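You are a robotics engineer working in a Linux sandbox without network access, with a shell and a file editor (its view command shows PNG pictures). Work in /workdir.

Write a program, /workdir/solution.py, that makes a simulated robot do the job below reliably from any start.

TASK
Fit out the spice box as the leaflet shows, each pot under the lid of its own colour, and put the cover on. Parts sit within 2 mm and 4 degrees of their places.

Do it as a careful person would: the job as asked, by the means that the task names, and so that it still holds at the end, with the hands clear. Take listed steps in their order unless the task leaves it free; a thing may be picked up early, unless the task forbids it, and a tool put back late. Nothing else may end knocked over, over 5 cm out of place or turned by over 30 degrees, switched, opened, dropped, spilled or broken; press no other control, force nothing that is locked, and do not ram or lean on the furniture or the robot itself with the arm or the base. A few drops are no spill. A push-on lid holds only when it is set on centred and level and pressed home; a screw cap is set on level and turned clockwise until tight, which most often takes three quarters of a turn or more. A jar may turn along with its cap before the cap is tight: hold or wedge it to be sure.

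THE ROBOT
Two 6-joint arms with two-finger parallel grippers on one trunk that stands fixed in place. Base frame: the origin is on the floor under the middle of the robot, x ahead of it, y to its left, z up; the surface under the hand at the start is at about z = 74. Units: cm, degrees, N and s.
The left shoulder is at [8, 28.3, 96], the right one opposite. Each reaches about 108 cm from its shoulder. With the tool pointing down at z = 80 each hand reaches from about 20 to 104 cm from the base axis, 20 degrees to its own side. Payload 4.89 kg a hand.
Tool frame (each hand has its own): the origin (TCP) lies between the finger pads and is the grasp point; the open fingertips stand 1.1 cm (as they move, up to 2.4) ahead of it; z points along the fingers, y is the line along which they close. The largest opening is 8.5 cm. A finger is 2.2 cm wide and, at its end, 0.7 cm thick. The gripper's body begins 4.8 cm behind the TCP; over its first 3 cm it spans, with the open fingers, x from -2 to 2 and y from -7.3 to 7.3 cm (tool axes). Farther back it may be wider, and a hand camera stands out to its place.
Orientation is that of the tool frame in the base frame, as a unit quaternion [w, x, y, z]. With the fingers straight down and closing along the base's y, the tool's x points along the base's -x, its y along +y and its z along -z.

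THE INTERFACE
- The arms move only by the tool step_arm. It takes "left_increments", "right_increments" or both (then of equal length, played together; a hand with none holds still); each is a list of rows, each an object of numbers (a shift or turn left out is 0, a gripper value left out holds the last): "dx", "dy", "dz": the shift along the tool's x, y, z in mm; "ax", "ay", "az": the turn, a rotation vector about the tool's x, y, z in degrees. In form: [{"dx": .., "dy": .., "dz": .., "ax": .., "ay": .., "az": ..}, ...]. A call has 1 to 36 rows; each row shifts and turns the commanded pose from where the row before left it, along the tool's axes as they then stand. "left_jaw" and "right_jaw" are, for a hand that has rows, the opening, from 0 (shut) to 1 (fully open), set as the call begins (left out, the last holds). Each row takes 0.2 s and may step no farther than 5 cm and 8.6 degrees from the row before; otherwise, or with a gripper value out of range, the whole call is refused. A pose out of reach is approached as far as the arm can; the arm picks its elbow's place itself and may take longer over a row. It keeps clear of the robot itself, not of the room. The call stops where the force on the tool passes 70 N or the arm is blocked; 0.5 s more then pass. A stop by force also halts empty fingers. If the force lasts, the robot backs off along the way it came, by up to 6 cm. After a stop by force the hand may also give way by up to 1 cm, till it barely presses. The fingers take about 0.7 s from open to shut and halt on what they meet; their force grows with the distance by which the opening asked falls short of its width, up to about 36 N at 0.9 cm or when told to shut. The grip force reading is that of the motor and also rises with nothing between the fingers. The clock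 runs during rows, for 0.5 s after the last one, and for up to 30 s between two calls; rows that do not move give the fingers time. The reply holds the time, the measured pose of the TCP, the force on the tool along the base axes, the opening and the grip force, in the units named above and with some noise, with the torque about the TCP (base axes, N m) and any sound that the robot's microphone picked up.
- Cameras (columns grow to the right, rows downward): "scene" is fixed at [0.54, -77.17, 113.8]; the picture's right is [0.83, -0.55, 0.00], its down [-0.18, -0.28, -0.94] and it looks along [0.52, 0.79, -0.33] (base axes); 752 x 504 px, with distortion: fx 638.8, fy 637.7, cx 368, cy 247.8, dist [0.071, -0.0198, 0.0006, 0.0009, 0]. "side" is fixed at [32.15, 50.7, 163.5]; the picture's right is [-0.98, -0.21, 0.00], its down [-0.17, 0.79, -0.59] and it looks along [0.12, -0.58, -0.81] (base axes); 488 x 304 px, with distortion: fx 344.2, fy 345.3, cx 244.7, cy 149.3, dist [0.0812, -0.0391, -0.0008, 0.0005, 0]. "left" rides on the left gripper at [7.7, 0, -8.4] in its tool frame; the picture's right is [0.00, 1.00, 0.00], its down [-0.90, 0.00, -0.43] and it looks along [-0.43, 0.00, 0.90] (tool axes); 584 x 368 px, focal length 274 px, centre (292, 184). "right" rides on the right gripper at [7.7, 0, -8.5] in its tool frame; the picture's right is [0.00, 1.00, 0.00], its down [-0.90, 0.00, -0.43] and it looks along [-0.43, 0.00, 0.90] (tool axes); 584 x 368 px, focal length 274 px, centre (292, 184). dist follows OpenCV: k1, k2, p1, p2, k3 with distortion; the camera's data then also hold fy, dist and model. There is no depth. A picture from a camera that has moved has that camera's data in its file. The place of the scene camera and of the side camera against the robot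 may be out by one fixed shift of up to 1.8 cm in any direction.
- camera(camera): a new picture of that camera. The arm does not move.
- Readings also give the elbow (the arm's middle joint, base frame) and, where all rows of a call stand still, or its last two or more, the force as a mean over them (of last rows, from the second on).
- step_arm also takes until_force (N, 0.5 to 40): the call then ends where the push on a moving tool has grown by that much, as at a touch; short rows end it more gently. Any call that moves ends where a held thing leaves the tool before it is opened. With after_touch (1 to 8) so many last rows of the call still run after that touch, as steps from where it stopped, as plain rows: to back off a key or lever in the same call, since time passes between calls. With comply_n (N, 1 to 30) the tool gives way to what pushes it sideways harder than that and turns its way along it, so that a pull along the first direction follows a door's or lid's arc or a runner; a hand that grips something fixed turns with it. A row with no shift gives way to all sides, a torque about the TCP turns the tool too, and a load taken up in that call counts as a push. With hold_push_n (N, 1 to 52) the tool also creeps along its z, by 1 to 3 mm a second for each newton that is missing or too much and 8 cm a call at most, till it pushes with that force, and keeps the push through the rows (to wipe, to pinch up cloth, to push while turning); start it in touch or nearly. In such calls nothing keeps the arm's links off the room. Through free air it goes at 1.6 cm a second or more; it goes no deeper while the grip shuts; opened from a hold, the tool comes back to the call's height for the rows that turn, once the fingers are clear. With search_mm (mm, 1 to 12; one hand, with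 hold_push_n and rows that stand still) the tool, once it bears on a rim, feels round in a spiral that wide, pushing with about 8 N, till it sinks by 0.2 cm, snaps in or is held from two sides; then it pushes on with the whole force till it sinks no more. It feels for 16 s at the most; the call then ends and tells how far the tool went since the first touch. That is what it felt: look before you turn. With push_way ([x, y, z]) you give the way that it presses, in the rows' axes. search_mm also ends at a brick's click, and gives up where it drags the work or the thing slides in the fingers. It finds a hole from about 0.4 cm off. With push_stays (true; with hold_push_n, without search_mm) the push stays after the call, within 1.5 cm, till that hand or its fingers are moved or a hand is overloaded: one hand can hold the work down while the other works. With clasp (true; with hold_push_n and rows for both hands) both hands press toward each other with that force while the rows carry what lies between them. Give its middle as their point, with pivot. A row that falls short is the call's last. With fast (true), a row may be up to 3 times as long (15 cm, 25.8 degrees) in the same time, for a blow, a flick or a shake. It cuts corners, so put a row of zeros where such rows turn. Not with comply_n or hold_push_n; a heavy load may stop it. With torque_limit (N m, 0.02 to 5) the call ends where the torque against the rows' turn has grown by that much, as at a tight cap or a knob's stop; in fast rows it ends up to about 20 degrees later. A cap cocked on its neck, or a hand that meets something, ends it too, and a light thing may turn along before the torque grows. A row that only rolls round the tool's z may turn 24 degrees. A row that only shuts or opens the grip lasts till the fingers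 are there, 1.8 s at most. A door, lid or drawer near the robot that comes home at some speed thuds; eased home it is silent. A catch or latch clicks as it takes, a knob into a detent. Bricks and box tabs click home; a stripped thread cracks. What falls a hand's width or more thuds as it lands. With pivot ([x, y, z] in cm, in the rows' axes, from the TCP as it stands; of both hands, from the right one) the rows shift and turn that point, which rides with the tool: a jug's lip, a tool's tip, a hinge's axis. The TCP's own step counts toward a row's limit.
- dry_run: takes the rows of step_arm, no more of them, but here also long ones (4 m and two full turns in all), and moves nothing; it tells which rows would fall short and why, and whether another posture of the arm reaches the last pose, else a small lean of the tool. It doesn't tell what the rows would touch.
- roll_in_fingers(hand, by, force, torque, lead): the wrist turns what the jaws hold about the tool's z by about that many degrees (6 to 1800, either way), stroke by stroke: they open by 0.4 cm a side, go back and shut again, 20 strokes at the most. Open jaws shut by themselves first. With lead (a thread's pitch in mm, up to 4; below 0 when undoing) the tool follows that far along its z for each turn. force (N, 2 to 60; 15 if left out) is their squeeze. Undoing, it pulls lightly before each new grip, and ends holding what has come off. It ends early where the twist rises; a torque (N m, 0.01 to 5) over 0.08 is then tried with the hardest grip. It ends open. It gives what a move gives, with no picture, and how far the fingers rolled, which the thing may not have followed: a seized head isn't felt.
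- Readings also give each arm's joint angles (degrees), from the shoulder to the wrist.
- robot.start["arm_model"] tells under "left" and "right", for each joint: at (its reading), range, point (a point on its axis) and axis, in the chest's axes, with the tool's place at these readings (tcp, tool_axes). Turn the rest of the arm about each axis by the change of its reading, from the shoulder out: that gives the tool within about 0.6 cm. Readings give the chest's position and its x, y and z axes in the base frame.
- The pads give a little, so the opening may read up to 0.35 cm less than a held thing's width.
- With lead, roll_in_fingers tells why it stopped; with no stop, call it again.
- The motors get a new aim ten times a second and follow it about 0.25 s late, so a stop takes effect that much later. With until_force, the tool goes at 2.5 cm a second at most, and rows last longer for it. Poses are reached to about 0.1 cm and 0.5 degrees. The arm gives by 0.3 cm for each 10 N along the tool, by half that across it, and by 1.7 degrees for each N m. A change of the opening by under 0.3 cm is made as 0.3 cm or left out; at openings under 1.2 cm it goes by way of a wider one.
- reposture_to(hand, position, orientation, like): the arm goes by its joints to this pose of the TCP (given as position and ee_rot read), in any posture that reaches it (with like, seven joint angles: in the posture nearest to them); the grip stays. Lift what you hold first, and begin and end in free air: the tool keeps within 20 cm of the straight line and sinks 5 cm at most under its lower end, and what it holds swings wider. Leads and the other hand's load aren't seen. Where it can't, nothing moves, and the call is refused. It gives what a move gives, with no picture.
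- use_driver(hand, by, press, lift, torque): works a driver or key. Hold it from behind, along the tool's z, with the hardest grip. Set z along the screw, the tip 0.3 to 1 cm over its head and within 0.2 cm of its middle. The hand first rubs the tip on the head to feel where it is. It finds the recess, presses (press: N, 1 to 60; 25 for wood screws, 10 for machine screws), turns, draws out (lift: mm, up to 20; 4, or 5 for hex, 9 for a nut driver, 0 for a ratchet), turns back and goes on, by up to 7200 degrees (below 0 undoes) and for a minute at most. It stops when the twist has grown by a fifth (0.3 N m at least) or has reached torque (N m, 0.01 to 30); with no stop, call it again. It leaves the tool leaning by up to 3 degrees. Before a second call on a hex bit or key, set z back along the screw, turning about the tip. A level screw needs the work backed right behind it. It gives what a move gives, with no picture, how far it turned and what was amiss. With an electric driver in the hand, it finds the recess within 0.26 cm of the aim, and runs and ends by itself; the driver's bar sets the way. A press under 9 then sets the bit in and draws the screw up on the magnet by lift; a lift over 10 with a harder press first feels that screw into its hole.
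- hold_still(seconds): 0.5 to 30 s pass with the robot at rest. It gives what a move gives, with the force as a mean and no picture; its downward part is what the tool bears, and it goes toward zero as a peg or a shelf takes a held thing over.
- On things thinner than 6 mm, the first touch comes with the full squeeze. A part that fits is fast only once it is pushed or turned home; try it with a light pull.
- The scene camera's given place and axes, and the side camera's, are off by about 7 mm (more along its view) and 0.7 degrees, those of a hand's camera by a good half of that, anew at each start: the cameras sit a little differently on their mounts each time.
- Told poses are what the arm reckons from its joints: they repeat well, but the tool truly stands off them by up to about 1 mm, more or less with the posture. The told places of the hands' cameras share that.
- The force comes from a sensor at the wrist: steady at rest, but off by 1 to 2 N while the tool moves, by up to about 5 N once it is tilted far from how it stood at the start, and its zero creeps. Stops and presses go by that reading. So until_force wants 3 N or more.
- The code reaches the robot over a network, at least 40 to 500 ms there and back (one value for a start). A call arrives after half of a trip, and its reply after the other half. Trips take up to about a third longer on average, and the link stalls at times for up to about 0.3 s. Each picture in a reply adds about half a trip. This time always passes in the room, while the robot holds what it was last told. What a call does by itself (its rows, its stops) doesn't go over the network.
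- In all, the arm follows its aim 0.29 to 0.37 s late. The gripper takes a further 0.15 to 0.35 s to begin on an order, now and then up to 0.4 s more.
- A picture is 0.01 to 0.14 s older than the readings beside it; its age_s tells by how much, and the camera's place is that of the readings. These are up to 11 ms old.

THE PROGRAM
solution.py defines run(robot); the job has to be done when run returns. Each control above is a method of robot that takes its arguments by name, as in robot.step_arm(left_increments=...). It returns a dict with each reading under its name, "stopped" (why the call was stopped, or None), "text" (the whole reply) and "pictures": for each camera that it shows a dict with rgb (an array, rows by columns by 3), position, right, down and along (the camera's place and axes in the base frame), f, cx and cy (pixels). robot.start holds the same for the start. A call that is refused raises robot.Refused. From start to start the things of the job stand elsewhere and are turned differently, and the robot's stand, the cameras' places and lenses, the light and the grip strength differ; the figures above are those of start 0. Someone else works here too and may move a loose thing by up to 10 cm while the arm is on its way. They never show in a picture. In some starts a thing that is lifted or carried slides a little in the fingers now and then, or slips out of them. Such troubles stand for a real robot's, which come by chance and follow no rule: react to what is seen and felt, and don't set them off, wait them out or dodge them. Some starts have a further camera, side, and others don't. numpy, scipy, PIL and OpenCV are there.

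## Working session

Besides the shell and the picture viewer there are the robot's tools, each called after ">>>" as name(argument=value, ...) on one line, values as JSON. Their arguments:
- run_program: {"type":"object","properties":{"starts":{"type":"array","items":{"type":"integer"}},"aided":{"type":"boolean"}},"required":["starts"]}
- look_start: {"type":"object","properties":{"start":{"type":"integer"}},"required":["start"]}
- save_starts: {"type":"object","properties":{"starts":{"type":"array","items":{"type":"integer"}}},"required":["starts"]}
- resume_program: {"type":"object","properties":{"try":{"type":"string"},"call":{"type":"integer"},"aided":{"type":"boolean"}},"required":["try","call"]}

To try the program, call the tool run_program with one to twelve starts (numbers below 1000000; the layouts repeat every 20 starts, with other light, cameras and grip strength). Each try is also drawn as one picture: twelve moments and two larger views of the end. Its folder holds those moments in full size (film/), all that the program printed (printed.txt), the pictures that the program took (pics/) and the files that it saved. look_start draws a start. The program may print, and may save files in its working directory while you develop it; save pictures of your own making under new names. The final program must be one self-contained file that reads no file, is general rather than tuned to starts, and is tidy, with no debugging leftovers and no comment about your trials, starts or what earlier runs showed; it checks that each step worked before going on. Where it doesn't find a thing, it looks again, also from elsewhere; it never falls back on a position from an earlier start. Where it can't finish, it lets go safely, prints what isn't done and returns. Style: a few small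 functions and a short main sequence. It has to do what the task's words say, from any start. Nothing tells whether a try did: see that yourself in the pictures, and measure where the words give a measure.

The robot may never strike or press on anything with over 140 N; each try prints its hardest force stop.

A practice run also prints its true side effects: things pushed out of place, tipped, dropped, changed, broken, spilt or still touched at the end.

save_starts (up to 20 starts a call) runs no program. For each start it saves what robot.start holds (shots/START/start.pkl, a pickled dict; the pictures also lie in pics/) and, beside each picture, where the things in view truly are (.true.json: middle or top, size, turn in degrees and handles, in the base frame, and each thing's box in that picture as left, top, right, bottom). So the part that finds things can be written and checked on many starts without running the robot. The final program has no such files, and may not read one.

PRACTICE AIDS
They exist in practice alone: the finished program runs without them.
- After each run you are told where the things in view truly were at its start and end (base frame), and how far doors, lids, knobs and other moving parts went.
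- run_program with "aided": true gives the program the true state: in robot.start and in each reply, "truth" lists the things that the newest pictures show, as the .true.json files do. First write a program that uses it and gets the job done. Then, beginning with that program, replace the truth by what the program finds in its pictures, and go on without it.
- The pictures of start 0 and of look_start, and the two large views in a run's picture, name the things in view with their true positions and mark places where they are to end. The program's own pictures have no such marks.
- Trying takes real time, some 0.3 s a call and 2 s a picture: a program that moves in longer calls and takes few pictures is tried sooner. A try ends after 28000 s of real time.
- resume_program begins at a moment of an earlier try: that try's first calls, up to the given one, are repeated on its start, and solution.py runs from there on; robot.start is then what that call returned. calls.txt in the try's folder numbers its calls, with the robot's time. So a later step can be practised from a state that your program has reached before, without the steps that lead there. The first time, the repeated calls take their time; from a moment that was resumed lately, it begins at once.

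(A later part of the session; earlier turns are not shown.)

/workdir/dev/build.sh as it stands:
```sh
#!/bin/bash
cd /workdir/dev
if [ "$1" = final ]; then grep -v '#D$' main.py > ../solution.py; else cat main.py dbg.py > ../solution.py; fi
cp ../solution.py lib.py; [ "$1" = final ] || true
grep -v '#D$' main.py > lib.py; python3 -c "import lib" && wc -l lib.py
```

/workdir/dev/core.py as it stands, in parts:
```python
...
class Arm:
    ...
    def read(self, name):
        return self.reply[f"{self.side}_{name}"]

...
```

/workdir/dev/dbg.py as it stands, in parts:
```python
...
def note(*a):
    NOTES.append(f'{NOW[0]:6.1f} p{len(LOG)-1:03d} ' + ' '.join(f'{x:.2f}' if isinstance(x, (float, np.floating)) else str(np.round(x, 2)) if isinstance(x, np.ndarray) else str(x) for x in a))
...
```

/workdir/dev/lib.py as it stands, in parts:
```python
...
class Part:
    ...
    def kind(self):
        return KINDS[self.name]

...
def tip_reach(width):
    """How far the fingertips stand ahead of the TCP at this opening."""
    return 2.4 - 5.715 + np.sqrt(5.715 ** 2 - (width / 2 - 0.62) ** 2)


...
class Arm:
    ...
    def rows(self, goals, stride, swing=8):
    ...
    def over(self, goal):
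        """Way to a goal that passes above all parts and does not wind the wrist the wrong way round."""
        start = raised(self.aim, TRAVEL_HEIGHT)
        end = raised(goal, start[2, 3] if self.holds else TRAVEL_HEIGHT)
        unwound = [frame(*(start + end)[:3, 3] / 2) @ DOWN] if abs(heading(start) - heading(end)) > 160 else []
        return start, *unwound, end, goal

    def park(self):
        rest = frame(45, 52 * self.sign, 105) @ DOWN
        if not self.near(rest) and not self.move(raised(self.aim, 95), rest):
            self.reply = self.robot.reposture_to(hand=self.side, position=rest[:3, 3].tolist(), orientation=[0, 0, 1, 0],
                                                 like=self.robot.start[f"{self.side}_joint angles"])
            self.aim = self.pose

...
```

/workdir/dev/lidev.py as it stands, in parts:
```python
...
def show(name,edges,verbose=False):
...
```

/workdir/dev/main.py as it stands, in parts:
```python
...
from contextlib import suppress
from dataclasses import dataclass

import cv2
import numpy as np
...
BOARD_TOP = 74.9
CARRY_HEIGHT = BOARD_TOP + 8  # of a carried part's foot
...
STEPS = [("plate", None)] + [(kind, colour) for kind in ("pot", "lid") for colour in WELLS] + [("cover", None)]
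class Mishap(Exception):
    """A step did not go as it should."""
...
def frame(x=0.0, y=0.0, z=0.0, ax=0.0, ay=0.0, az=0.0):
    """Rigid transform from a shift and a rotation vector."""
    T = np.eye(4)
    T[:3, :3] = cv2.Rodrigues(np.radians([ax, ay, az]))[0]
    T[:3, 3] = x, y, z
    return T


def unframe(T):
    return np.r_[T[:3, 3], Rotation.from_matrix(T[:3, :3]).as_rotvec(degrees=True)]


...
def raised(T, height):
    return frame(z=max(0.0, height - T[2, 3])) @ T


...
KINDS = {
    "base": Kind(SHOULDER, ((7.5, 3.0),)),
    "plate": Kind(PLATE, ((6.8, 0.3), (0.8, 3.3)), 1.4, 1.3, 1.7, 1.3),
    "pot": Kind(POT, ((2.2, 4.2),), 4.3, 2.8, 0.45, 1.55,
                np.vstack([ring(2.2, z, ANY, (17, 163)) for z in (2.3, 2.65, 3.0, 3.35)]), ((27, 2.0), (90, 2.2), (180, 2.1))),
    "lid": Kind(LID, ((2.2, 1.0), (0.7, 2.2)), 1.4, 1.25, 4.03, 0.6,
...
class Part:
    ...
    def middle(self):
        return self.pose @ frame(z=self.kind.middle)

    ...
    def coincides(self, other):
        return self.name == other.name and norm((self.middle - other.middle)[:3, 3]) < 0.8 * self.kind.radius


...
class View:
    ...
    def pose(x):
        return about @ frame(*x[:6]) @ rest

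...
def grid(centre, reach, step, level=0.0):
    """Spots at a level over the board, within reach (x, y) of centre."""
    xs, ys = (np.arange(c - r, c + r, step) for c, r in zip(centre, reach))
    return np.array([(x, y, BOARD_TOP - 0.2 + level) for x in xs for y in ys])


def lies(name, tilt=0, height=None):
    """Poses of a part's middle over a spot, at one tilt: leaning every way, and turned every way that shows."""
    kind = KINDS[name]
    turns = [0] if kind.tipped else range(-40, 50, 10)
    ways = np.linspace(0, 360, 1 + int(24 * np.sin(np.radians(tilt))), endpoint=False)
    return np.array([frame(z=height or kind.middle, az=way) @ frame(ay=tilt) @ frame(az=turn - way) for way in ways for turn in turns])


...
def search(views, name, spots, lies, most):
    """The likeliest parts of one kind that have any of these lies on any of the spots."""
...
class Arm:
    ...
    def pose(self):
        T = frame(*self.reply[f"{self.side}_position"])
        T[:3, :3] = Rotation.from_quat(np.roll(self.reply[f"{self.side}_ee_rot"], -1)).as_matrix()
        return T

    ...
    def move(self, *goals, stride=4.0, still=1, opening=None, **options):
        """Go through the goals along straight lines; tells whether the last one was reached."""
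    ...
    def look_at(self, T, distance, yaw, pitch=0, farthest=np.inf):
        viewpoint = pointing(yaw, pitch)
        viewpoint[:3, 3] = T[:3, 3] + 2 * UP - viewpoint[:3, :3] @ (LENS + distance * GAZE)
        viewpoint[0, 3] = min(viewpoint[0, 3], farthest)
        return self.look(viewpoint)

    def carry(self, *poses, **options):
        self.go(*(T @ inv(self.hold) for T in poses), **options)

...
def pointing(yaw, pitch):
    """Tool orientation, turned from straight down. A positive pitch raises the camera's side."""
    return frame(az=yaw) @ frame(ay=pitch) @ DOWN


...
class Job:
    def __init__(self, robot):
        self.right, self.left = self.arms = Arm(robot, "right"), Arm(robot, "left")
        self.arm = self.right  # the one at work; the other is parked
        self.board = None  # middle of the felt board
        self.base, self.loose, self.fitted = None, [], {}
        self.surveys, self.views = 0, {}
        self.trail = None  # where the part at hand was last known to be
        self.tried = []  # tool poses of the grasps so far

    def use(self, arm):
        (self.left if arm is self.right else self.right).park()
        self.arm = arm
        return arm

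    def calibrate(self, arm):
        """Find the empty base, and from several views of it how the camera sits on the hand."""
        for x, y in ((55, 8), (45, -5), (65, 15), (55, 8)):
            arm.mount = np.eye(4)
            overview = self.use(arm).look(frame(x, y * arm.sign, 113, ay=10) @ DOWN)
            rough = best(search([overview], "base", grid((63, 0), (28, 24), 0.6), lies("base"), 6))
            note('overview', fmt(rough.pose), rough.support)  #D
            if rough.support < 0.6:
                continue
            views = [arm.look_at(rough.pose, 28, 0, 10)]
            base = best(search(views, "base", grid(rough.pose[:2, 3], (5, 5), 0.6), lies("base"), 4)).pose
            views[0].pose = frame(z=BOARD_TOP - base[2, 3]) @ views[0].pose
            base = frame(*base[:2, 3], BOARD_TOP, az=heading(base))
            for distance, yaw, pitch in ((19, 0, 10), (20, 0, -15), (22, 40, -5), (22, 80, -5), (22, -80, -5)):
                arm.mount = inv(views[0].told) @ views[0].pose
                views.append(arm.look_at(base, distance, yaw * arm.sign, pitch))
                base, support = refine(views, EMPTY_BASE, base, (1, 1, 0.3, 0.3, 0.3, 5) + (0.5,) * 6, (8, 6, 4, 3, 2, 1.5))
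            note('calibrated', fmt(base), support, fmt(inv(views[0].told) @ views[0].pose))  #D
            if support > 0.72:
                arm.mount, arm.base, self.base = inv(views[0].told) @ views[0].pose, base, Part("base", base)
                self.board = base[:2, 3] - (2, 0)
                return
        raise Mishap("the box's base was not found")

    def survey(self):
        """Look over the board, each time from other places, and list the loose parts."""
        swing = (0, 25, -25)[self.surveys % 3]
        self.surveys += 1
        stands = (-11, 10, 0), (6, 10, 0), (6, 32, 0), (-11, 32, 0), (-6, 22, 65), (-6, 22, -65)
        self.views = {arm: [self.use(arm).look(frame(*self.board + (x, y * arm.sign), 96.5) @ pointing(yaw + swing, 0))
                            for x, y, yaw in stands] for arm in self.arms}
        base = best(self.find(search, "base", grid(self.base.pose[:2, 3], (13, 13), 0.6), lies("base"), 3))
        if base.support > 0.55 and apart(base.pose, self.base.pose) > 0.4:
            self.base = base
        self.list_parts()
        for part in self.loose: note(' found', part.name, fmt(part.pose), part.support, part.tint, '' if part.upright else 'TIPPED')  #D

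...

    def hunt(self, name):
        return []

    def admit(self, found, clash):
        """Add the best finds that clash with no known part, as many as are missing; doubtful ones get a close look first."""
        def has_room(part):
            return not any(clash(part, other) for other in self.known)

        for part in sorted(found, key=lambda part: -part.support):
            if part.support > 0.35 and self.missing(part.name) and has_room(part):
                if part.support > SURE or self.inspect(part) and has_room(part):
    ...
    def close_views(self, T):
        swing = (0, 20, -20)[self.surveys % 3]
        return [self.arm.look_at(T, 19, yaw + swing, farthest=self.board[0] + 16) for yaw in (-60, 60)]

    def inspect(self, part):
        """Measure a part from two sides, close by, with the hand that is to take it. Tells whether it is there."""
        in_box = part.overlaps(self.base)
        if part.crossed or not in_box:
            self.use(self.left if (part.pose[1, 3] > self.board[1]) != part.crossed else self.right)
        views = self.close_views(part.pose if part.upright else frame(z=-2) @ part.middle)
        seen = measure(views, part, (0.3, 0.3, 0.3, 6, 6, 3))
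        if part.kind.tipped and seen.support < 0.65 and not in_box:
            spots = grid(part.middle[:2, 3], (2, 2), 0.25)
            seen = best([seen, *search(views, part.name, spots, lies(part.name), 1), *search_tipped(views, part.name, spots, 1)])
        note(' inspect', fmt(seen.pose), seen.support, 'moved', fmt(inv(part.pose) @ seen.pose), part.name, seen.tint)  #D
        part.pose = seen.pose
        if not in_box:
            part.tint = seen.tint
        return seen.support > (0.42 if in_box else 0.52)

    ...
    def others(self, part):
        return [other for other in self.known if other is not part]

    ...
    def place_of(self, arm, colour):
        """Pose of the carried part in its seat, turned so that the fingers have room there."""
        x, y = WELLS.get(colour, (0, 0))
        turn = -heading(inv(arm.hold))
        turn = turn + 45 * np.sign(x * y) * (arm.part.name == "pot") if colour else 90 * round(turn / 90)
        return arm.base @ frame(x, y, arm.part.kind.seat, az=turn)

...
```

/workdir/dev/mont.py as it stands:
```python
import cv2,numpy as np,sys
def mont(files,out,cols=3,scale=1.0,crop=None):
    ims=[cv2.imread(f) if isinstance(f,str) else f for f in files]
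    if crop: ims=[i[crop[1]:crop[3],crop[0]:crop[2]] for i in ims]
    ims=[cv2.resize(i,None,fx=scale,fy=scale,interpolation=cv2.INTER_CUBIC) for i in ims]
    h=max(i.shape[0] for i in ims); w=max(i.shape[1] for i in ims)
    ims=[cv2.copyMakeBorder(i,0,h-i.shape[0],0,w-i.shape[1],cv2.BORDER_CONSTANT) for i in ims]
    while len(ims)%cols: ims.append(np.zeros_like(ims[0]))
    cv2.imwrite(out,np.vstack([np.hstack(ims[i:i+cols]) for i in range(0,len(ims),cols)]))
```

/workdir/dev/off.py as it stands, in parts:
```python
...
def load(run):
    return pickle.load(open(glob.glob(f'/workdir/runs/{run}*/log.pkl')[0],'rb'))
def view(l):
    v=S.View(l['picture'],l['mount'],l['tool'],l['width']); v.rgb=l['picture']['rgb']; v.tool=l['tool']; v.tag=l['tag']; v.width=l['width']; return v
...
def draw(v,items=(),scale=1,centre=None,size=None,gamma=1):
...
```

```bash
cd /workdir/dev && python3 - <<'E'
s=open('main.py').read()
def rep(a,b,n=1):
    global s
    assert s.count(a)==n,(a,s.count(a))
    s=s.replace(a,b)
rep("""    def hunt(self, name):
        return []
""",'''    def hunt(self, name):
        """The likeliest parts around the trail, at any tilt and also on top of others."""
        arm, centre = self.use(self.arm_for(self.trail)), frame(*self.trail[:2, 3], BOARD_TOP + 1)
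        views = [arm.look_at(centre, 28, yaw + self.swing, farthest=self.board[0] + 16) for yaw in (-70, 0, 70)]
        spots = np.vstack([grid(centre[:2, 3], (12, 12), 0.55, level) for level in np.arange(0, 6.5, 0.7)])
        for part in self.known:
            spots = spots[(norm(spots - part.pose[:3, 3], axis=1) > 2) | (part.name != name)]
        tilts = range(0, 181, 20) if KINDS[name].tipped else range(0, 41, 10)
        return [part for tilt in tilts for part in search(views, name, spots, lies(name, tilt), 6)]
''')
rep("""        swing = (0, 25, -25)[self.surveys % 3]
        self.surveys += 1
""","""        self.swing = next(self.swings)
""")
rep("pointing(yaw + swing, 0))","pointing(yaw + self.swing, 0))")
rep("""        swing = (0, 20, -20)[self.surveys % 3]
        return [self.arm.look_at(T, 19, yaw + swing,""","""        return [self.arm.look_at(T, 19, yaw + self.swing,""")
rep("""        self.surveys, self.views = 0, {}
""","""        self.swings, self.swing, self.views = cycle((0, 20, -20)), 0, {}  # the viewpoints swing round from survey to survey
""")
rep("from dataclasses import dataclass\n","from dataclasses import dataclass\nfrom itertools import cycle\n")
rep("""            self.use(self.left if (part.pose[1, 3] > self.board[1]) != part.crossed else self.right)
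""","""            self.use(self.arm_for(part.pose, part.crossed))
""")
rep("""    def calibrate(self, arm):""","""    def arm_for(self, T, crossed=False):
        return self.left if (T[1, 3] > self.board[1]) != crossed else self.right

    def calibrate(self, arm):""")
open('main.py','w').write(s)

d=open('drops.txt').read()
i=d.index('_insert = Job.insert')
d=d[:i].replace('USE_TRUTH = True\n','')+'''_insert = Job.insert
CHANCE = dict(plate=0.7, pot=0.35, lid=0.35, cover=1)
def _ins(self, arm, colour):
    key = arm.part.name, colour
    rng = np.random.default_rng([int(abs(arm.robot.start['left_position'][0]) * 100), int(self.board[0] * 1000), STEPS.index(key)])
    if key not in DROPPED and rng.random() < CHANCE[key[0]]:
        DROPPED.add(key)
        T = raised(self.place_of(arm, colour), CARRY_HEIGHT)
        way = (T - arm.pose @ arm.hold)[:2, 3]; way /= norm(way)
        target = T[:2, 3] + rng.uniform(-1.5, 1.5, 2) - way * rng.uniform(0, 7 if colour else 11)
        T[:2, 3] = target - way * 4
        arm.carry(T, stride=3)
        arm.move(frame(*way * 10) @ arm.aim, stride=2, opening=arm.width + 1.5)
        note('DROP', key, target)
        arm.grip = 9
        raise Mishap('practice drop')
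    return _insert(self, arm, colour)
Job.insert = _ins
_hunt = Job.hunt
def _hn(self, name):
    known = [(p.name, unframe(p.pose).round(2).tolist()) for p in self.known]
    out = _hunt(self, name)
    ts = [{k: t.get(k) for k in ('name', 'centre', 'tilt')} for n, t in TRUTH.items() if n.endswith(name) and not any(p.name == name and norm((p.pose @ frame(z=t['size'][2] / 2))[:3, 3] - t['centre']) < 1 for p in self.known)]
    note('HUNT', name, dict(trail=self.trail[:3, 3].round(1).tolist(), truth=ts, known=known))
    shown_ = []
    for p in sorted(out, key=lambda p: -p.support):
        if len(shown_) < 3 and not any(norm((p.middle - q.middle)[:3, 3]) < 0.5 for q in shown_) and not any(p.coincides(q) for q in self.known):
            shown_.append(p); note(' cand', p.middle[:3, 3].round(1), round(np.degrees(np.arccos(p.pose[2, 2]))), p.support, p.tint)
    return out
Job.hunt = _hn
'''
open('drops.txt','w').write(d)
E
./build.sh; cat main.py dbg.py drops.txt > ../solution.py; python3 -m pyflakes ../solution.py 2>/dev/null | head
```

```text
818 lib.py
```

>>> run_program(starts=[31,35,40,41], aided=true)

```text
start 31: the program ran to its end; ended at 1642 s after 1066 calls; force stops 0; side effects: none; picture: runs/016_start31/film.png
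truly, at the start (base frame, cm): well plate middle [59.8, 37.4, 76.5], turned 116.0 degrees; red spice pot middle [61.7, 13.7, 77.0], turned -94.0 degrees; red pot lid middle [31.6, 20.6, 76.0], turned -77.0 degrees; green spice pot middle [58.6, 21.5, 77.0], turned 59.0 degrees; green pot lid middle [43.1, -0.7, 76.0], turned 97.0 degrees; blue spice pot middle [44.1, 26.8, 77.0], turned -38.0 degrees; blue pot lid middle [29.9, -26.0, 75.8], turned -135.0 degrees; white spice pot middle [36.1, 0.1, 77.0], turned -22.0 degrees; white pot lid middle [36.6, 46.5, 76.0], turned -67.0 degrees; spice box cover middle [49.2, -15.5, 78.4], turned 16.0 degrees; spice box base middle [48.5, 10.0, 76.4], turned -90.0 degrees; blue felt board middle [46.5, 10.0, 74.4], turned -90.0 degrees; spice box leaflet middle [79.4, 11.7, 87.3], turned -90.0 degrees; brass paperweight middle [47.0, 72.5, 74.8], turned 100.0 degrees; red pill case middle [38.0, 72.5, 74.9], turned 90.0 degrees; green trinket case middle [57.0, 76.0, 74.8], turned -96.0 degrees
truly, at the end (base frame, cm): well plate middle [48.6, 10.0, 78.2], turned 90.0 degrees; red spice pot middle [51.7, 13.1, 77.4], turned -48.0 degrees; red pot lid middle [48.6, 14.4, 79.1], turned -60.0 degrees; green spice pot middle [51.6, 6.9, 77.4], turned 15.0 degrees; green pot lid middle [51.6, 6.9, 80.0], turned 97.0 degrees; blue spice pot middle [45.4, 6.9, 77.4], turned 6.0 degrees; blue pot lid middle [29.9, -26.0, 75.8], turned -136.0 degrees; white spice pot middle [45.4, 13.0, 77.4], turned -67.0 degrees; white pot lid middle [51.7, 13.1, 80.0], turned -65.0 degrees; spice box cover middle [49.2, -15.5, 78.4], turned 16.0 degrees; brass paperweight middle [47.0, 72.5, 74.8], turned 100.0 degrees; red pill case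 middle [38.0, 72.5, 74.9], turned 90.0 degrees; green trinket case middle [57.0, 76.0, 74.8], turned -96.0 degrees; brown mailer right inner wall middle [43.0, 80.3, 74.1], turned to 0.0 degrees (shut 90.0, open 0.0); brown mailer right wall top middle [43.0, 83.5, 74.1], turned to 0.0 degrees (shut 90.0, open 0.0)
truly, parts that move: brown mailer right inner wall turns from 90 (shut) to 0 (open) degrees: 0 at the start, 0 to 0 on the way, 0 at the end; brown mailer right wall top turns from 90 (shut) to 0 (open) degrees: 0 at the start, 0 to 0 on the way, 0 at the end
practice drop; looking again
the fingers missed the lid; looking again
practice drop; looking again
the lid has been moved; looking again
Stopped: the lid could not be fitted. Not done: blue lid, white lid, cover.

start 35: the program ran to its end; ended at 1967 s after 910 calls; force stops 0; side effects: none; picture: runs/016_start35/film.png
truly, at the start (base frame, cm): well plate middle [75.6, 30.6, 76.5], turned 77.0 degrees; red spice pot middle [50.7, -10.8, 77.0], turned -83.0 degrees; red pot lid middle [57.8, 38.6, 75.6], turned -58.0 degrees; green spice pot middle [56.0, 6.3, 77.0], turned 166.0 degrees; green pot lid middle [79.3, -9.4, 76.0], turned -4.0 degrees; blue spice pot middle [51.8, -0.7, 77.0], turned 14.0 degrees; blue pot lid middle [50.9, -34.1, 76.0], turned -87.0 degrees; white spice pot middle [67.9, -19.4, 77.0], turned 67.0 degrees; white pot lid middle [78.6, 15.3, 76.0], turned -56.0 degrees; spice box cover middle [69.8, -35.9, 78.4], turned -85.0 degrees; spice box base middle [68.5, 0.0, 76.4], turned -90.0 degrees; blue felt board middle [66.5, 0.0, 74.4], turned -90.0 degrees
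truly, at the end (base frame, cm): well plate middle [68.6, 0.0, 78.2], turned 90.0 degrees; red spice pot middle [71.6, 3.1, 77.4], turned -6.0 degrees; red pot lid middle [71.5, 3.1, 80.0], turned -37.0 degrees; green spice pot middle [71.6, -3.1, 77.4], turned 149.0 degrees; green pot lid middle [71.6, -3.1, 80.0], turned -9.0 degrees; blue spice pot middle [65.5, -3.0, 77.4], turned 9.0 degrees; blue pot lid middle [65.6, -3.0, 80.0], turned -86.0 degrees; white spice pot middle [65.4, 3.1, 77.4], turned 22.0 degrees; white pot lid middle [65.3, 3.1, 80.0], turned -53.0 degrees; spice box cover middle [68.5, 0.1, 80.7], turned -90.0 degrees; red pill case middle [58.0, 62.5, 74.9], turned 90.0 degrees; brass paperweight middle [67.0, 62.5, 74.8], turned 100.0 degrees; brown mailer right inner wall middle [63.0, 70.3, 74.1], turned to 0.0 degrees (shut 90.0, open 0.0); brown mailer right front ear middle [54.6, 77.5, 74.1], turned to -0.0 degrees (shut 90.0, open 0.0); brown mailer right wall top middle [63.0, 73.5, 74.1], turned to 0.0 degrees (shut 90.0, open 0.0); brown mailer right outer wall middle [63.0, 76.7, 74.1], turned to -0.0 degrees (shut 90.0, open 0.0)
truly, parts that move: brown mailer right inner wall turns from 90 (shut) to 0 (open) degrees: 0 at the start, 0 to 0 on the way, 0 at the end; brown mailer right front ear turns from 90 (shut) to 0 (open) degrees: -0 at the start, -0 to -0 on the way, -0 at the end; brown mailer right wall top turns from 90 (shut) to 0 (open) degrees: 0 at the start, 0 to 0 on the way, 0 at the end; brown mailer right outer wall turns from 90 (shut) to 0 (open) degrees: -0 at the start, -0 to -0 on the way, -0 at the end
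practice drop; looking again
practice drop; looking again
practice drop; looking again
the pot does not go in; looking again
practice drop; looking again
the pot has to be set down first; looking again
practice drop; looking again
the lid has been moved; looking again
practice drop; looking again
practice drop; looking again
the cover has to be set down first; looking again
The spice box is fitted out and covered.

start 40: the program ran to its end; ended at 1556 s after 621 calls; force stops 0; side effects: none; picture: runs/016_start40/film.png
truly, at the start (base frame, cm): well plate middle [47.9, 28.1, 76.5], turned 160.0 degrees; red spice pot middle [32.2, -12.1, 77.0], turned 114.0 degrees; red pot lid middle [58.3, 12.3, 76.0], turned 66.0 degrees; green spice pot middle [49.8, 15.8, 77.0], turned 125.0 degrees; green pot lid middle [35.3, -37.8, 75.7], turned -21.0 degrees; blue spice pot middle [35.4, 24.2, 77.0], turned -95.0 degrees; blue pot lid middle [34.1, 4.9, 76.0], turned 162.0 degrees; white spice pot middle [43.7, -33.2, 77.0], turned 135.0 degrees; white pot lid middle [37.6, 14.3, 76.0], turned -46.0 degrees; spice box cover middle [57.2, -26.3, 78.4], turned -63.0 degrees; spice box leaflet middle [82.9, -6.0, 87.3], turned -96.0 degrees; spice box base middle [48.5, 0.0, 76.4], turned -90.0 degrees; blue felt board middle [46.5, 0.0, 74.4], turned -90.0 degrees
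truly, at the end (base frame, cm): well plate middle [48.5, 0.0, 78.2], turned 180.0 degrees; red spice pot middle [51.6, 3.2, 77.4], turned -171.0 degrees; red pot lid middle [51.6, 3.1, 80.0], turned 66.0 degrees; green spice pot middle [51.6, -3.0, 77.4], turned 80.0 degrees; green pot lid middle [51.6, -3.0, 80.0], turned -29.0 degrees; blue spice pot middle [45.4, -3.0, 77.4], turned -48.0 degrees; blue pot lid middle [45.3, -3.0, 80.0], turned 133.0 degrees; white spice pot middle [45.4, 3.1, 77.4], turned 90.0 degrees; white pot lid middle [45.4, 3.0, 80.0], turned -46.0 degrees; spice box cover middle [48.5, 0.1, 80.7], turned -90.0 degrees; brass paperweight middle [47.0, 62.5, 74.8], turned 100.0 degrees; red pill case middle [38.0, 62.5, 74.9], turned 90.0 degrees; green trinket case middle [57.0, 66.0, 74.8], turned -96.0 degrees; brown mailer right inner wall middle [43.0, 70.3, 74.1], turned to 0.0 degrees (shut 90.0, open 0.0); brown mailer right outer wall middle [43.0, 76.7, 74.1], turned to -0.0 degrees (shut 90.0, open 0.0); brown mailer right back ear middle [51.4, 77.5, 74.1], turned to 0.0 degrees (shut 90.0, open 0.0)
truly, parts that move: brown mailer right inner wall turns from 90 (shut) to 0 (open) degrees: 0 at the start, 0 to 0 on the way, 0 at the end; brown mailer right outer wall turns from 90 (shut) to 0 (open) degrees: -0 at the start, -0 to -0 on the way, -0 at the end; brown mailer right back ear turns from 90 (shut) to 0 (open) degrees: 0 at the start, 0 to 0 on the way, 0 at the end
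the left hand was held up: stopped in row 5 (left hand): the held thing left the tool; the commanded pose is now the measured one; looking again
practice drop; looking again
the right hand was held up: stopped in row 6 (right hand): the held thing left the tool; the commanded pose is now the measured one; looking again
practice drop; looking again
practice drop; looking again
the cover has to be set down first; looking again
the cover is not where it was; looking again
The spice box is fitted out and covered.

start 41: the program ran to its end; ended at 2986 s after 1249 calls; force stops 0; side effects: none; picture: runs/016_start41/film.png
truly, at the start (base frame, cm): well plate middle [68.6, 31.3, 76.5], turned 142.0 degrees; red spice pot middle [79.8, -14.2, 77.0], turned 127.0 degrees; red pot lid middle [81.5, 28.5, 76.0], turned -174.0 degrees; green spice pot middle [60.9, 16.1, 77.0], turned 80.0 degrees; green pot lid middle [63.3, -25.2, 76.0], turned -90.0 degrees; blue spice pot middle [50.9, 16.1, 77.0], turned -61.0 degrees; blue pot lid middle [57.1, -37.6, 75.8], turned 11.0 degrees; white spice pot middle [56.2, -14.0, 77.0], turned 64.0 degrees; white pot lid middle [55.1, 33.1, 76.0], turned -133.0 degrees; spice box cover middle [77.1, -30.3, 78.4], turned 28.0 degrees; spice box base middle [68.5, 0.0, 76.4], turned -90.0 degrees; blue felt board middle [66.5, 0.0, 74.4], turned -90.0 degrees; brass paperweight middle [67.0, 62.5, 74.8], turned 100.0 degrees; red pill case middle [58.0, 62.5, 74.9], turned 90.0 degrees
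truly, at the end (base frame, cm): well plate middle [68.6, 0.0, 78.2], turned 180.0 degrees; red spice pot middle [71.6, 3.1, 77.4], turned 172.0 degrees; red pot lid middle [71.6, 3.1, 80.0], turned -174.0 degrees; green spice pot middle [71.6, -3.1, 77.4], turned -74.0 degrees; green pot lid middle [70.1, -7.8, 77.1], turned -94.0 degrees; blue spice pot middle [65.4, -3.1, 77.4], turned -19.0 degrees; blue pot lid middle [65.4, -3.1, 80.0], turned -63.0 degrees; white spice pot middle [65.5, 3.1, 77.4], turned 46.0 degrees; white pot lid middle [71.6, -3.1, 80.0], turned -133.0 degrees; spice box cover middle [77.1, -30.3, 78.4], turned 28.0 degrees; red pill case middle [58.0, 62.5, 74.9], turned 90.0 degrees; brass paperweight middle [67.0, 62.5, 74.8], turned 100.0 degrees; brown mailer right inner wall middle [63.0, 70.3, 74.1], turned to 0.0 degrees (shut 90.0, open 0.0)
truly, parts that move: brown mailer right inner wall turns from 90 (shut) to 0 (open) degrees: 0 at the start, 0 to 0 on the way, 0 at the end; brown mailer right wall top turns from 90 (shut) to 0 (open) degrees: 0 at the start, 0 to 0 on the way, 0 at the end; brown mailer right outer wall turns from 90 (shut) to 0 (open) degrees: -0 at the start, -0 to -0 on the way, -0 at the end; brown mailer right front ear turns from 90 (shut) to 0 (open) degrees: -0 at the start, -0 to -0 on the way, -0 at the end
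practice drop; looking again
the pot has to be set down first; looking again
the right hand was held up: stopped in row 6 (right hand): the held thing left the tool; the commanded pose is now the measured one; looking again
practice drop; looking again
the pot has to be set down first; looking again
the pot has to be set down first; looking again
practice drop; looking again
the right hand was held up: stopped in row 11 (right hand): the force on the tool changed by as much as was asked; the commanded pose now lies on the row's line, as far along as the tool got; looking again
the lid is not where it was; looking again
the right hand was held up: stopped in row 9 (right hand): the force on the tool changed by as much as was asked; the commanded pose now lies on the row's line, as far along as the tool got; looking again
the left hand was held up: stopped in row 9 (left hand): the force on the tool changed by as much as was asked; the commanded pose now lies on the row's line, as far along as the tool got; looking again
the lid is not where it was; looking again
the lid is not where it was; looking again
the lid has been moved; looking again
the lid is not where it was; looking again
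the lid has been moved; looking again
the lid is not where it was; looking again
the lid is not where it was; looking again
Stopped: the lid could not be fitted. Not done: white lid, cover.
```

```bash
cd /workdir/dev; cat > show.sh <<'E'
#!/bin/bash
# show.sh run from to width
grep -v "unreachable\|centred\| base \|SHORT\|LAG" /workdir/runs/$1/notes.txt | awk -v a=${2:-0} -v b=${3:-99999} '$1>=a && $1<=b' | sed -e "s/, 'known'.*//" -e 's/moved \[[^]]*\]//' -e 's/stopped in row/row/' -e 's/hand): the force.*//' -e "s/'//g" -e 's/\(\.[0-9]\)[0-9] \(-\?[0-9]*\.[0-9]\)[0-9] \(-\?[0-9]*\.[0-9]\)[0-9] \(-\?[0-9]*\)\.[0-9]* \(-\?[0-9]*\)\.[0-9]* \(-\?[0-9]*\)\.[0-9]*\]/\1 \2 \3 \4 \5 \6]/' | cut -c1-${4:-150}
E
./show.sh 016_start31 0 99999 200 | grep -A200 -m1 "STEP lid" | grep -v " hold \| grip \| way \| pre " | head -90
```

```text
 609.5 p075 STEP lid red
 624.8 p077  inspect [31.6 20.6 74.8 -0 1 -0] 0.89  lid [ 0.44 -0.23]
 636.8 p078 MISHAP the fingers missed the lid
 697.6 p090  found cover [49.3 -15.4 74.9 -0 0 15] 0.93 [0. 0.] 
 697.6 p090  found lid [43.2 -0.5 74.8 -0 -0 0] 0.88 [-0.17 -0.35] 
 697.6 p090  found lid [37.5 17.7 74.7 -1 0 0] 0.77 [ 0.45 -0.27] 
 697.6 p090  found lid [36.8 46.6 74.8 -0 1 0] 0.75 [ 0.04 -0.13] 
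 697.6 p090  found lid [30.5 -25.9 74.8 -2 -28 -0] 0.62 [-0.07  0.19] 
 697.6 p090 STEP lid red
 719.8 p092  inspect [37.5 17.7 74.8 0 0 -0] 0.93  lid [ 0.47 -0.23]
 738.7 p093 DROP (lid, red) [49.67 12.85]
 738.7 p093 MISHAP practice drop
 825.7 p108 HUNT lid {trail: [55.1, 11.2, 86.6], truth: [{name: red pot lid, centre: [48.6, 14.3, 79.1], tilt: 70}]
 825.7 p108  cand [45.4  7.  76.8] 106 0.57 [ 0.07 -0.17]
 825.7 p108  cand [46.   6.4 78.7] 101 0.51 [0. 0.]
 825.7 p108  cand [43.   9.8 80.7] 105 0.50 [ 0.11 -0.48]
 866.8 p110  inspect [45.5 6.5 76.7 -5 -114 -67] 0  lid [ 0.19 -0.71]
 877.3 p112  inspect [45.5 6.6 78.7 -11 -98 -56] 0  lid [ 0.19 -0.89]
 887.8 p114  inspect [42.5 9.8 81.0 -5 -90 -0] 0.44  lid [ 0.12 -0.45]
 887.8 p114  found cover [49.3 -15.4 74.8 -0 -0 15] 0.93 [0. 0.] 
 887.8 p114  found lid [43.2 -0.5 74.7 0 -1 0] 0.87 [-0.17 -0.35] 
 887.8 p114  found lid [36.8 46.6 74.7 -1 -0 -0] 0.79 [ 0.04 -0.13] 
 887.8 p114  found lid [30.5 -25.9 74.8 -1 -27 -0] 0.63 [-0.09  0.2 ] 
 887.8 p114  found lid [42.5 9.8 81.0 -5 -90 -0] 0.50 [ 0.11 -0.48] TIPPED
 887.8 p114 STEP lid red
 898.1 p116  inspect [42.1 10.0 81.2 -8 -97 8] 0.52  lid [ 0.08 -0.27]
 902.8 p117 MISHAP the lid has been moved
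 991.6 p131  inspect [67.9 15.0 77.3 -8 59 -16] 0.43  lid [ 0.04 -0.08]
1009.8 p134 HUNT lid {trail: [42.0, 9.8, 81.0], truth: [{name: red pot lid, centre: [48.6, 14.3, 79.1], tilt: 70}]
1009.8 p134  cand [43.1 11.1 76. ] 108 0.53 [ 0.04 -0.32]
1009.8 p134  cand [42.8 10.5 74.7] 115 0.53 [0. 0.]
1009.8 p134  cand [51.9 13.4 79.4] 111 0.51 [0. 0.]
1050.8 p136  inspect [43.7 10.7 76.0 7 -100 4] 0  lid [ 0.1  -0.63]
1061.9 p138  inspect [43.3 10.3 75.2 -4 -117 -6] 0.52  lid [0. 0.]
1061.9 p138  found cover [49.3 -15.4 74.8 -0 -0 15] 0.95 [0. 0.] 
1061.9 p138  found lid [43.2 -0.5 74.8 0 -0 0] 0.85 [-0.16 -0.35] 
1061.9 p138  found lid [36.8 46.6 74.8 -1 -0 0] 0.73 [ 0.04 -0.12] 
1061.9 p138  found lid [30.5 -25.9 74.9 -1 -27 0] 0.69 [-0.08  0.2 ] 
1061.9 p138  found lid [43.3 10.3 75.2 -4 -117 -6] 0.53 [0. 0.] TIPPED
1061.9 p138 STEP lid red
1076.1 p140  inspect [36.6 46.6 74.8 0 0 -0] 0.69  lid [ 0.04 -0.13]
1108.5 p142   down (0, 0) [0.0 -0.0 -0.0 0 0 -0] row 13 (left 
1112.8 p142 STEP lid red
1120.3 p144  inspect [51.7 13.1 78.9 -0 0 -4] 0.76  lid [ 0.04 -0.13]
1120.3 p144  sits [0.03 0.06] -0.06 0.04
1120.3 p144 STEP lid green
1136.7 p146  inspect [43.1 -0.5 74.8 -0 0 0] 0.92  lid [-0.2  -0.35]
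1163.6 p148   down (0, 0) [0.0 -0.0 -0.0 0 0 -0] row 15 (right 
1168.1 p148 STEP lid green
1175.5 p150  inspect [51.7 7.0 78.8 -0 0 -0] 0.74  lid [-0.2  -0.37]
1175.5 p150  sits [ 0.07 -0.02] -0.07 -0.04
1175.5 p150 STEP lid blue
1186.3 p152  inspect [30.5 -25.9 74.8 -0 -28 0] 0.83  lid [-0.08  0.2 ]
1186.3 p152 STEP lid blue
1218.1 p154  inspect [30.5 -26.0 74.9 -1 -29 -0] 0.87  lid [-0.06  0.21]
1218.1 p154 STEP lid blue
1251.9 p156  inspect [30.5 -25.8 74.8 0 -27 0] 0.84  lid [-0.09  0.2 ]
1251.9 p156 STEP lid blue
1283.8 p158  inspect [30.4 -26.0 74.8 -2 -27 -0] 0.85  lid [-0.08  0.21]
1283.8 p158 STEP lid blue
1317.7 p160  inspect [30.5 -25.9 74.8 -0 -28 0] 0.85  lid [-0.09  0.2 ]
1317.7 p160 STEP lid blue
1349.5 p162  inspect [30.5 -26.0 74.8 -1 -28 -0] 0.87  lid [-0.07  0.21]
1349.5 p162 STEP lid blue
1385.3 p164  inspect [30.5 -25.9 74.9 -0 -28 0] 0.85  lid [-0.09  0.19]
1385.3 p164 STEP lid blue
1418.9 p166  inspect [30.5 -25.9 74.9 -0 -29 0] 0.87  lid [-0.08  0.21]
1418.9 p166 STEP lid blue
1452.5 p168  inspect [30.5 -25.9 74.8 0 -28 0] 0.82  lid [-0.09  0.2 ]
1452.5 p168 STEP lid blue
1484.7 p170  inspect [30.5 -26.0 74.8 -2 -28 -0] 0.83  lid [-0.08  0.19]
1484.7 p170 STEP lid blue
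1518.4 p172  inspect [30.5 -25.9 74.8 0 -28 0] 0.85  lid [-0.08  0.21]
1518.4 p172 STEP lid blue
1550.2 p174  inspect [30.4 -26.0 74.9 -1 -29 -0] 0.87  lid [-0.07  0.21]
1550.2 p174 STEP lid blue
1584.4 p176  inspect [30.5 -25.8 74.8 0 -28 0] 0.88  lid [-0.09  0.19]
1584.4 p176 STEP lid blue
1616.4 p178  inspect [30.5 -26.0 74.9 -2 -29 -0] 0.86  lid [-0.08  0.2 ]
```

```bash
cd /workdir/dev && awk '$1>=1186 && $1<=1219' ../runs/016_start31/notes.txt | cut -c1-150 | awk 'NR<14 || (NR>42 && NR<52)'; grep -n "dry_run" ../runs/016_start31/calls.txt | sed -n 20,24p | cut -c1-600; head -c 600 ../runs/016_start31/calls.txt
```

```text
1186.3 p152  inspect [30.56 -25.92 74.88 -0.17 -28.46 0.25] 0.83 moved [-0.01 -0.00 -0.02 0.99 -0.71 -0.00] lid [-0.08  0.2 ]
1186.3 p152  unreachable 0.00 [28.82 -25.91 78.09 -0.12 -28.46 0.06]
1186.3 p152  unreachable 0.01 [28.82 -25.91 78.09 3.61 -28.31 -14.63]
1186.3 p152  unreachable 0.01 [28.82 -25.91 78.09 -3.85 -28.28 14.75]
1186.3 p152  unreachable 0.06 [28.82 -25.91 78.09 7.33 -27.83 -29.32]
1186.3 p152  unreachable 0.06 [28.82 -25.91 78.09 -7.57 -27.77 29.43]
1186.3 p152  unreachable 0.15 [28.82 -25.91 78.09 11.06 -27.02 -44.00]
1186.3 p152  unreachable 0.15 [28.82 -25.91 78.09 -11.29 -26.93 44.11]
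1186.3 p152  unreachable 0.17 [28.82 -25.91 78.09 22.21 -22.40 -87.92]
1186.3 p152  unreachable 0.17 [28.82 -25.91 78.09 -22.41 -22.22 88.03]
1186.3 p152  unreachable 0.22 [28.82 -25.91 78.09 14.78 -25.85 -58.66]
1186.3 p152  unreachable 0.22 [28.82 -25.91 78.09 -15.00 -25.73 58.77]
1186.3 p152  unreachable 0.22 [28.82 -25.91 78.09 -18.71 -24.17 73.41]
1215.1 p153 SHORT left [30.48 -26.38 85.59 115.70 -137.89 -0.00] [30.30 -25.78 86.71 -7.74 -179.72 -0.00] ['chest position: [-0.03, -0.01, 96.02]', 'c
1218.1 p154  inspect [30.50 -26.00 74.92 -1.59 -29.60 -0.11] 0.87 moved [-0.04 -0.09 0.06 -1.45 -1.14 0.00] lid [-0.06  0.21]
1218.1 p154  unreachable 0.00 [28.69 -25.90 78.09 -1.73 -29.59 0.39]
1218.1 p154  unreachable 0.01 [28.69 -25.90 78.09 2.16 -29.64 -14.28]
1218.1 p154  unreachable 0.02 [28.69 -25.90 78.09 -5.59 -29.20 15.05]
1218.1 p154  unreachable 0.05 [28.69 -25.90 78.09 6.06 -29.35 -28.94]
1218.1 p154  unreachable 0.08 [28.69 -25.90 78.09 -9.43 -28.47 29.71]
1218.1 p154  unreachable 0.14 [28.69 -25.90 78.09 9.98 -28.71 -43.58]
1218.1 p154  unreachable 0.18 [28.69 -25.90 78.09 -13.26 -27.38 44.36]
447:447 1191.2 s dry_run
448:448 1191.7 s dry_run
449:449 1192.2 s dry_run
450:450 1192.7 s dry_run
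451:451 1193.1 s dry_run
1 1.6 s step_arm
2 3.5 s step_arm
3 4.0 s camera
4 7.7 s step_arm
5 8.2 s camera
6 10.7 s step_arm
7 11.1 s camera
8 13.9 s step_arm
9 14.4 s camera
10 17.4 s step_arm
11 17.8 s camera
12 20.4 s step_arm
13 20.9 s camera
14 26.5 s step_arm
15 27.0 s camera
16 32.2 s step_arm
17 36.0 s step_arm
18 36.4 s camera
19 39.8 s step_arm
20 40.2 s camera
21 42.9 s step_arm
22 43.3 s camera
23 46.1 s step_arm
24 46.5 s camera
25 49.5 s step_arm
26 50.0 s camera
27 52.5 s step_arm
28 53.0 s camera
29 58.8 s step_arm
30 59.2 s camera
31 63.5 s step_arm
32 67.6 s step_arm
33 68.1 s camera
34 70.7 s step_ar
```

```bash
cd /workdir/dev && cat > v1.py <<'E'
from off import *
ims=[]
L=load('016_start31')
ims.append(np.hstack([draw(view(L[i]),[],centre=np.array([48.6,14.3,79.1]),size=160,scale=3) for i in (106,107,108,132,134)]))
L=load('016_start41')
n=[i for i,l in enumerate(L) if 'hunt' in l['tag'] or '_hn' in l['tag']]
print(n)
import re
for ln in open('/workdir/runs/016_start41/notes.txt'):
    if 'HUNT' in ln or 'cand' in ln or 'DROP' in ln: print(ln.split(", 'known'")[0].rstrip()[:200])
cv2.imwrite('/tmp/a.png',np.vstack(ims))
E
python3 v1.py
```

```text
[54, 55, 56, 185, 186, 187, 230, 231, 232, 247, 248, 249, 267, 268, 269, 295, 296, 297, 312, 313, 314, 350, 351, 352, 367, 368, 369, 385, 386, 387, 410, 411, 412, 429, 430, 431]
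 249.2 p041 DROP ('pot', 'green') [70.1  -2.98]
 338.8 p056 HUNT pot {'trail': [73.3, -8.1, 87.7], 'truth': [{'name': 'green spice pot', 'centre': [71.7, -3.1, 78.7], 'tilt': 70}]
 338.8 p056  cand [71.6 -3.  78.6] 69 0.78 [-0.11 -0.32]
 338.8 p056  cand [71.7 -3.1 78. ] 68 0.50 [-0.15 -0.33]
 338.8 p056  cand [71.6 -4.9 76.7] 126 0.40 [0.03 0.08]
 713.1 p105 DROP ('pot', 'white') [64.13  0.77]
1178.3 p172 DROP ('lid', 'green') [70.43 -6.07]
1258.8 p187 HUNT lid {'trail': [72.4, -0.1, 86.7], 'truth': [{'name': 'green pot lid', 'centre': [70.1, -7.8, 77.1], 'tilt': 68}]
1258.8 p187  cand [65.3 -3.6 77.4] 124 0.52 [0. 0.]
1258.8 p187  cand [62.8 -0.2 80.2] 109 0.50 [ 0.17 -0.44]
1258.8 p187  cand [64.3  5.5 75.6] 111 0.50 [0. 0.]
1561.1 p232 HUNT lid {'trail': [64.9, 4.5, 77.4], 'truth': [{'name': 'green pot lid', 'centre': [70.1, -7.8, 77.1], 'tilt': 67}]
1561.1 p232  cand [74.8 -2.1 78. ] 126 0.69 [ 0.13 -0.35]
1561.1 p232  cand [74.  -1.3 79.5] 57 0.62 [0. 0.]
1561.1 p232  cand [62.4  1.4 78.3] 80 0.57 [ 0.14 -0.37]
1681.2 p249 HUNT lid {'trail': [74.8, -2.1, 78.0], 'truth': [{'name': 'green pot lid', 'centre': [70.1, -7.8, 77.1], 'tilt': 67}]
1681.2 p249  cand [69.6  1.8 77.8] 95 0.49 [0. 0.]
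1681.2 p249  cand [62.6  0.1 80.2] 105 0.49 [ 0.18 -0.45]
1681.2 p249  cand [65.3  3.4 79.4] 109 0.49 [0. 0.]
1817.4 p269 HUNT lid {'trail': [69.7, 1.8, 78.1], 'truth': [{'name': 'green pot lid', 'centre': [70.1, -7.8, 77.1], 'tilt': 67}]
1817.4 p269  cand [72.1 -4.  77.8] 112 0.49 [0. 0.]
1817.4 p269  cand [74.3  1.2 78.7] 118 0.47 [ 0.22 -0.48]
1817.4 p269  cand [65.4  3.1 79.2] 171 0.43 [0. 0.]
1996.6 p297 HUNT lid {'trail': [74.6, 0.9, 78.9], 'truth': [{'name': 'green pot lid', 'centre': [70.1, -7.8, 77.1], 'tilt': 67}]
1996.6 p297  cand [86.3 -8.8 79.4] 46 0.62 [ 0.16 -0.13]
1996.6 p297  cand [74.1  0.4 79.8] 110 0.56 [ 0.13 -0.39]
1996.6 p297  cand [74.  -0.1 79.8] 110 0.55 [ 0.17 -0.49]
2120.8 p314 HUNT lid {'trail': [86.3, -8.8, 79.4], 'truth': [{'name': 'green pot lid', 'centre': [70.1, -7.8, 77.1], 'tilt': 67}]
2120.8 p314  cand [91.8 -7.5 75.1] 64 0.76 [ 0.11 -0.14]
2120.8 p314  cand [91.8 -6.4 75.3] 64 0.69 [ 0.1  -0.11]
2120.8 p314  cand [91.  -7.1 77. ] 64 0.61 [ 0.09 -0.09]
2361.7 p352 HUNT lid {'trail': [90.7, 2.4, 77.0], 'truth': [{'name': 'green pot lid', 'centre': [70.1, -7.8, 77.1], 'tilt': 67}]
2361.7 p352  cand [91.8 -8.1 75.1] 64 0.61 [ 0.11 -0.18]
2361.7 p352  cand [92.9 10.4 77.4] 67 0.60 [ 0.1  -0.16]
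2361.7 p352  cand [93.7 11.4 76.1] 66 0.60 [ 0.1  -0.15]
2490.2 p369 HUNT lid {'trail': [91.8, -8.1, 75.1], 'truth': [{'name': 'green pot lid', 'centre': [70.1, -7.8, 77.1], 'tilt': 67}]
2490.2 p369  cand [91.8 -7.7 74.9] 63 0.71 [ 0.1 -0.1]
2490.2 p369  cand [91.8 -6.3 75.2] 63 0.69 [ 0.1 -0.1]
2490.2 p369  cand [91.3 -7.8 76.3] 64 0.67 [ 0.1  -0.11]
2622.6 p387 HUNT lid {'trail': [91.8, -7.7, 74.9], 'truth': [{'name': 'green pot lid', 'centre': [70.1, -7.8, 77.1], 'tilt': 67}]
2622.6 p387  cand [91.9 -4.8 75.1] 68 0.63 [ 0.08 -0.1 ]
2622.6 p387  cand [103.2  -6.5  80.7] 43 0.60 [ 0.03 -0.  ]
2622.6 p387  cand [91.7 -7.9 75.3] 69 0.59 [ 0.09 -0.1 ]
2795.1 p412 HUNT lid {'trail': [91.1, -6.1, 76.0], 'truth': [{'name': 'green pot lid', 'centre': [70.1, -7.8, 77.1], 'tilt': 67}]
2795.1 p412  cand [92.4  6.5 75.8] 68 0.70 [0. 0.]
2795.1 p412  cand [91.8 -7.6 75. ] 63 0.67 [ 0.11 -0.12]
2795.1 p412  cand [91.9 -6.  75. ] 63 0.65 [ 0.1  -0.11]
2937.1 p431 HUNT lid {'trail': [93.3, 6.5, 74.3], 'truth': [{'name': 'green pot lid', 'centre': [70.1, -7.8, 77.1], 'tilt': 67}]
2937.1 p431  cand [94.2 11.1 79. ] 120 0.69 [ 0.17 -0.37]
2937.1 p431  cand [94.4  9.9 78. ] 120 0.65 [ 0.16 -0.35]
2937.1 p431  cand [98.4 10.6 76. ] 121 0.57 [ 0.15 -0.38]
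```

View /tmp/a.png

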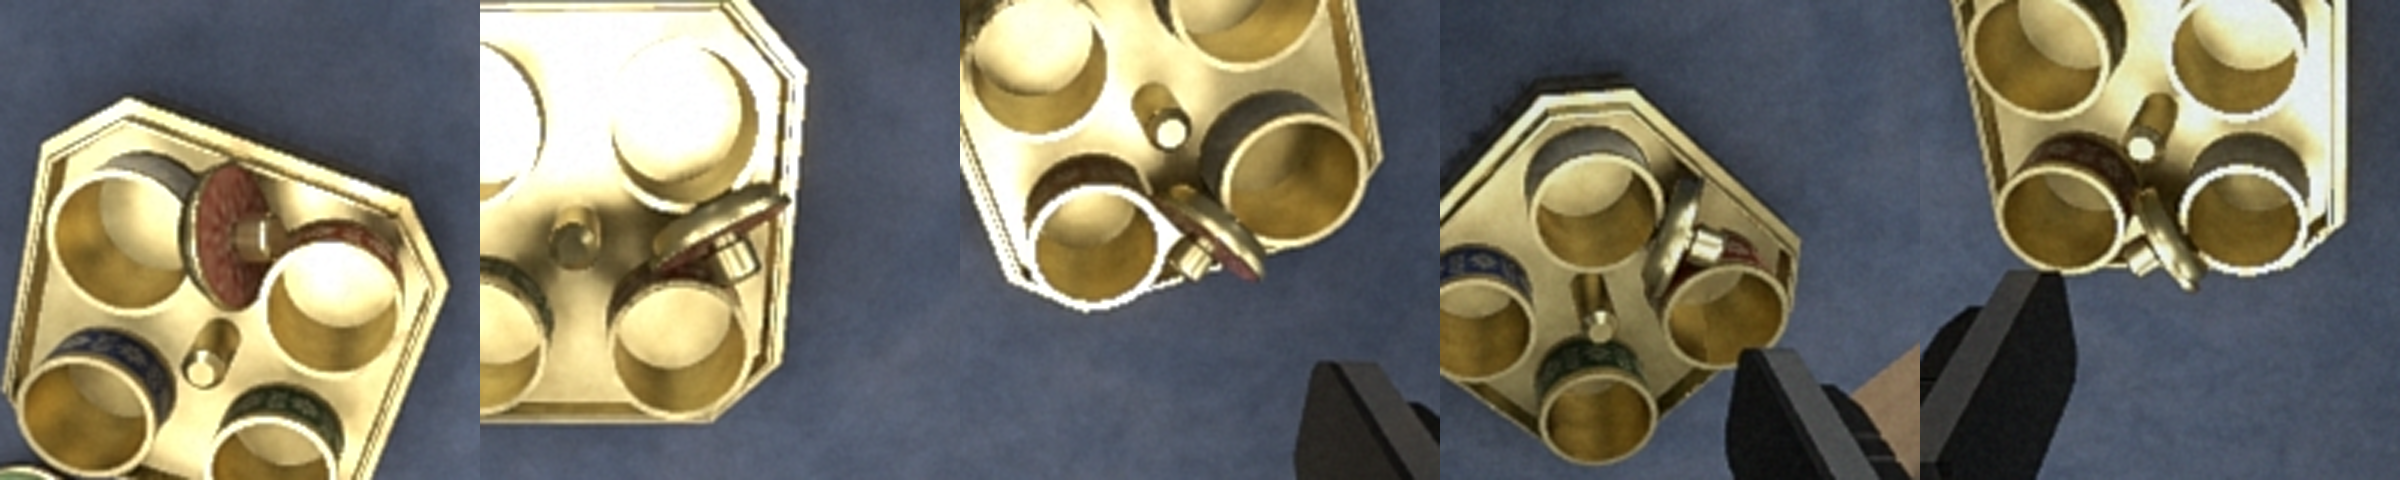

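```bash
cd /workdir/dev && cp lib.py /tmp/exp.py && cat >> /tmp/exp.py <<'E'

def run(robot):
    job = Job(robot)
    job.left.park(); job.right.park()
    arm = job.right
    first = True
    for x, y in ((30.5, -25.9), (30.5, -32), (30.5, -15), (30.5, -3)):
        part = Part("lid", frame(x, y, 74.85, ay=-28.5))
        arm.look_at(part.pose, 19, 60)
        print('part', x, y, 'at', unframe(arm.pose).round(1), arm.reply['right_joint angles'])
        for pitch in (10, 20, 30):
            row = ''
            for yaw in (-60, -30, 0, 30, 60):
                tips = frame(z=part.kind.tip + 1.1 * abs(np.sin(np.radians(pitch)))) @ pointing(yaw, pitch)
                tool = part.pose @ tips @ frame(z=-tip_reach(1.4))
                way = *arm.over(tool @ frame(z=-5)), tool
                r = robot.dry_run(right_increments=arm.rows(way, 10, 20))
                ok = 'would fall short' not in r
                row += '+' if ok else '-'
                if not ok and yaw == 0 and y == -25.9: print(r[:600])
            print(' pitch', pitch, row)
E
cp /tmp/exp.py ../solution.py; python3 - <<'E'
import pickle
s=pickle.load(open('/workdir/shots/11/start.pkl','rb'))
for j in s['arm_model']['right']['joints'] if 'joints' in s['arm_model']['right'] else s['arm_model']['right'].items(): print(j)
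E
```

```text
('at', [23.35, 14.85, 0.0, 80.17, 95.06, 89.97, 23.36])
('range', [[-170.0, 170.0], [-95.0, 112.0], [0.0, 0.0], [2.0, 164.0], [-66.0, 273.0], [-170.0, 170.0], [-175.0, 175.0]])
('point', [[6.0, -42.0, 0.0], [0.53, -29.33, 0.0], [0.53, -29.33, 0.0], [15.72, -37.04, 41.08], [51.57, -21.57, 37.65], [46.54, -9.91, 37.65], [55.73, -5.93, 27.66]])
('axis', [[0.0, 0.0, 1.0], [-0.3963, 0.9181, 0.0], [0.0, 0.0, 0.0], [-0.3963, 0.9181, 0.0], [0.3963, -0.9181, 0.0], [-0.9181, -0.3963, -0.0009], [0.0006, 0.0008, -1.0]])
('slides', [False, False, False, False, False, False, False])
('tcp', [55.73, -5.92, 13.46])
('tool_axes', [[-1.0, 0.0002, -0.0006], [0.0002, 1.0, 0.0008], [0.0006, 0.0008, -1.0]])
```

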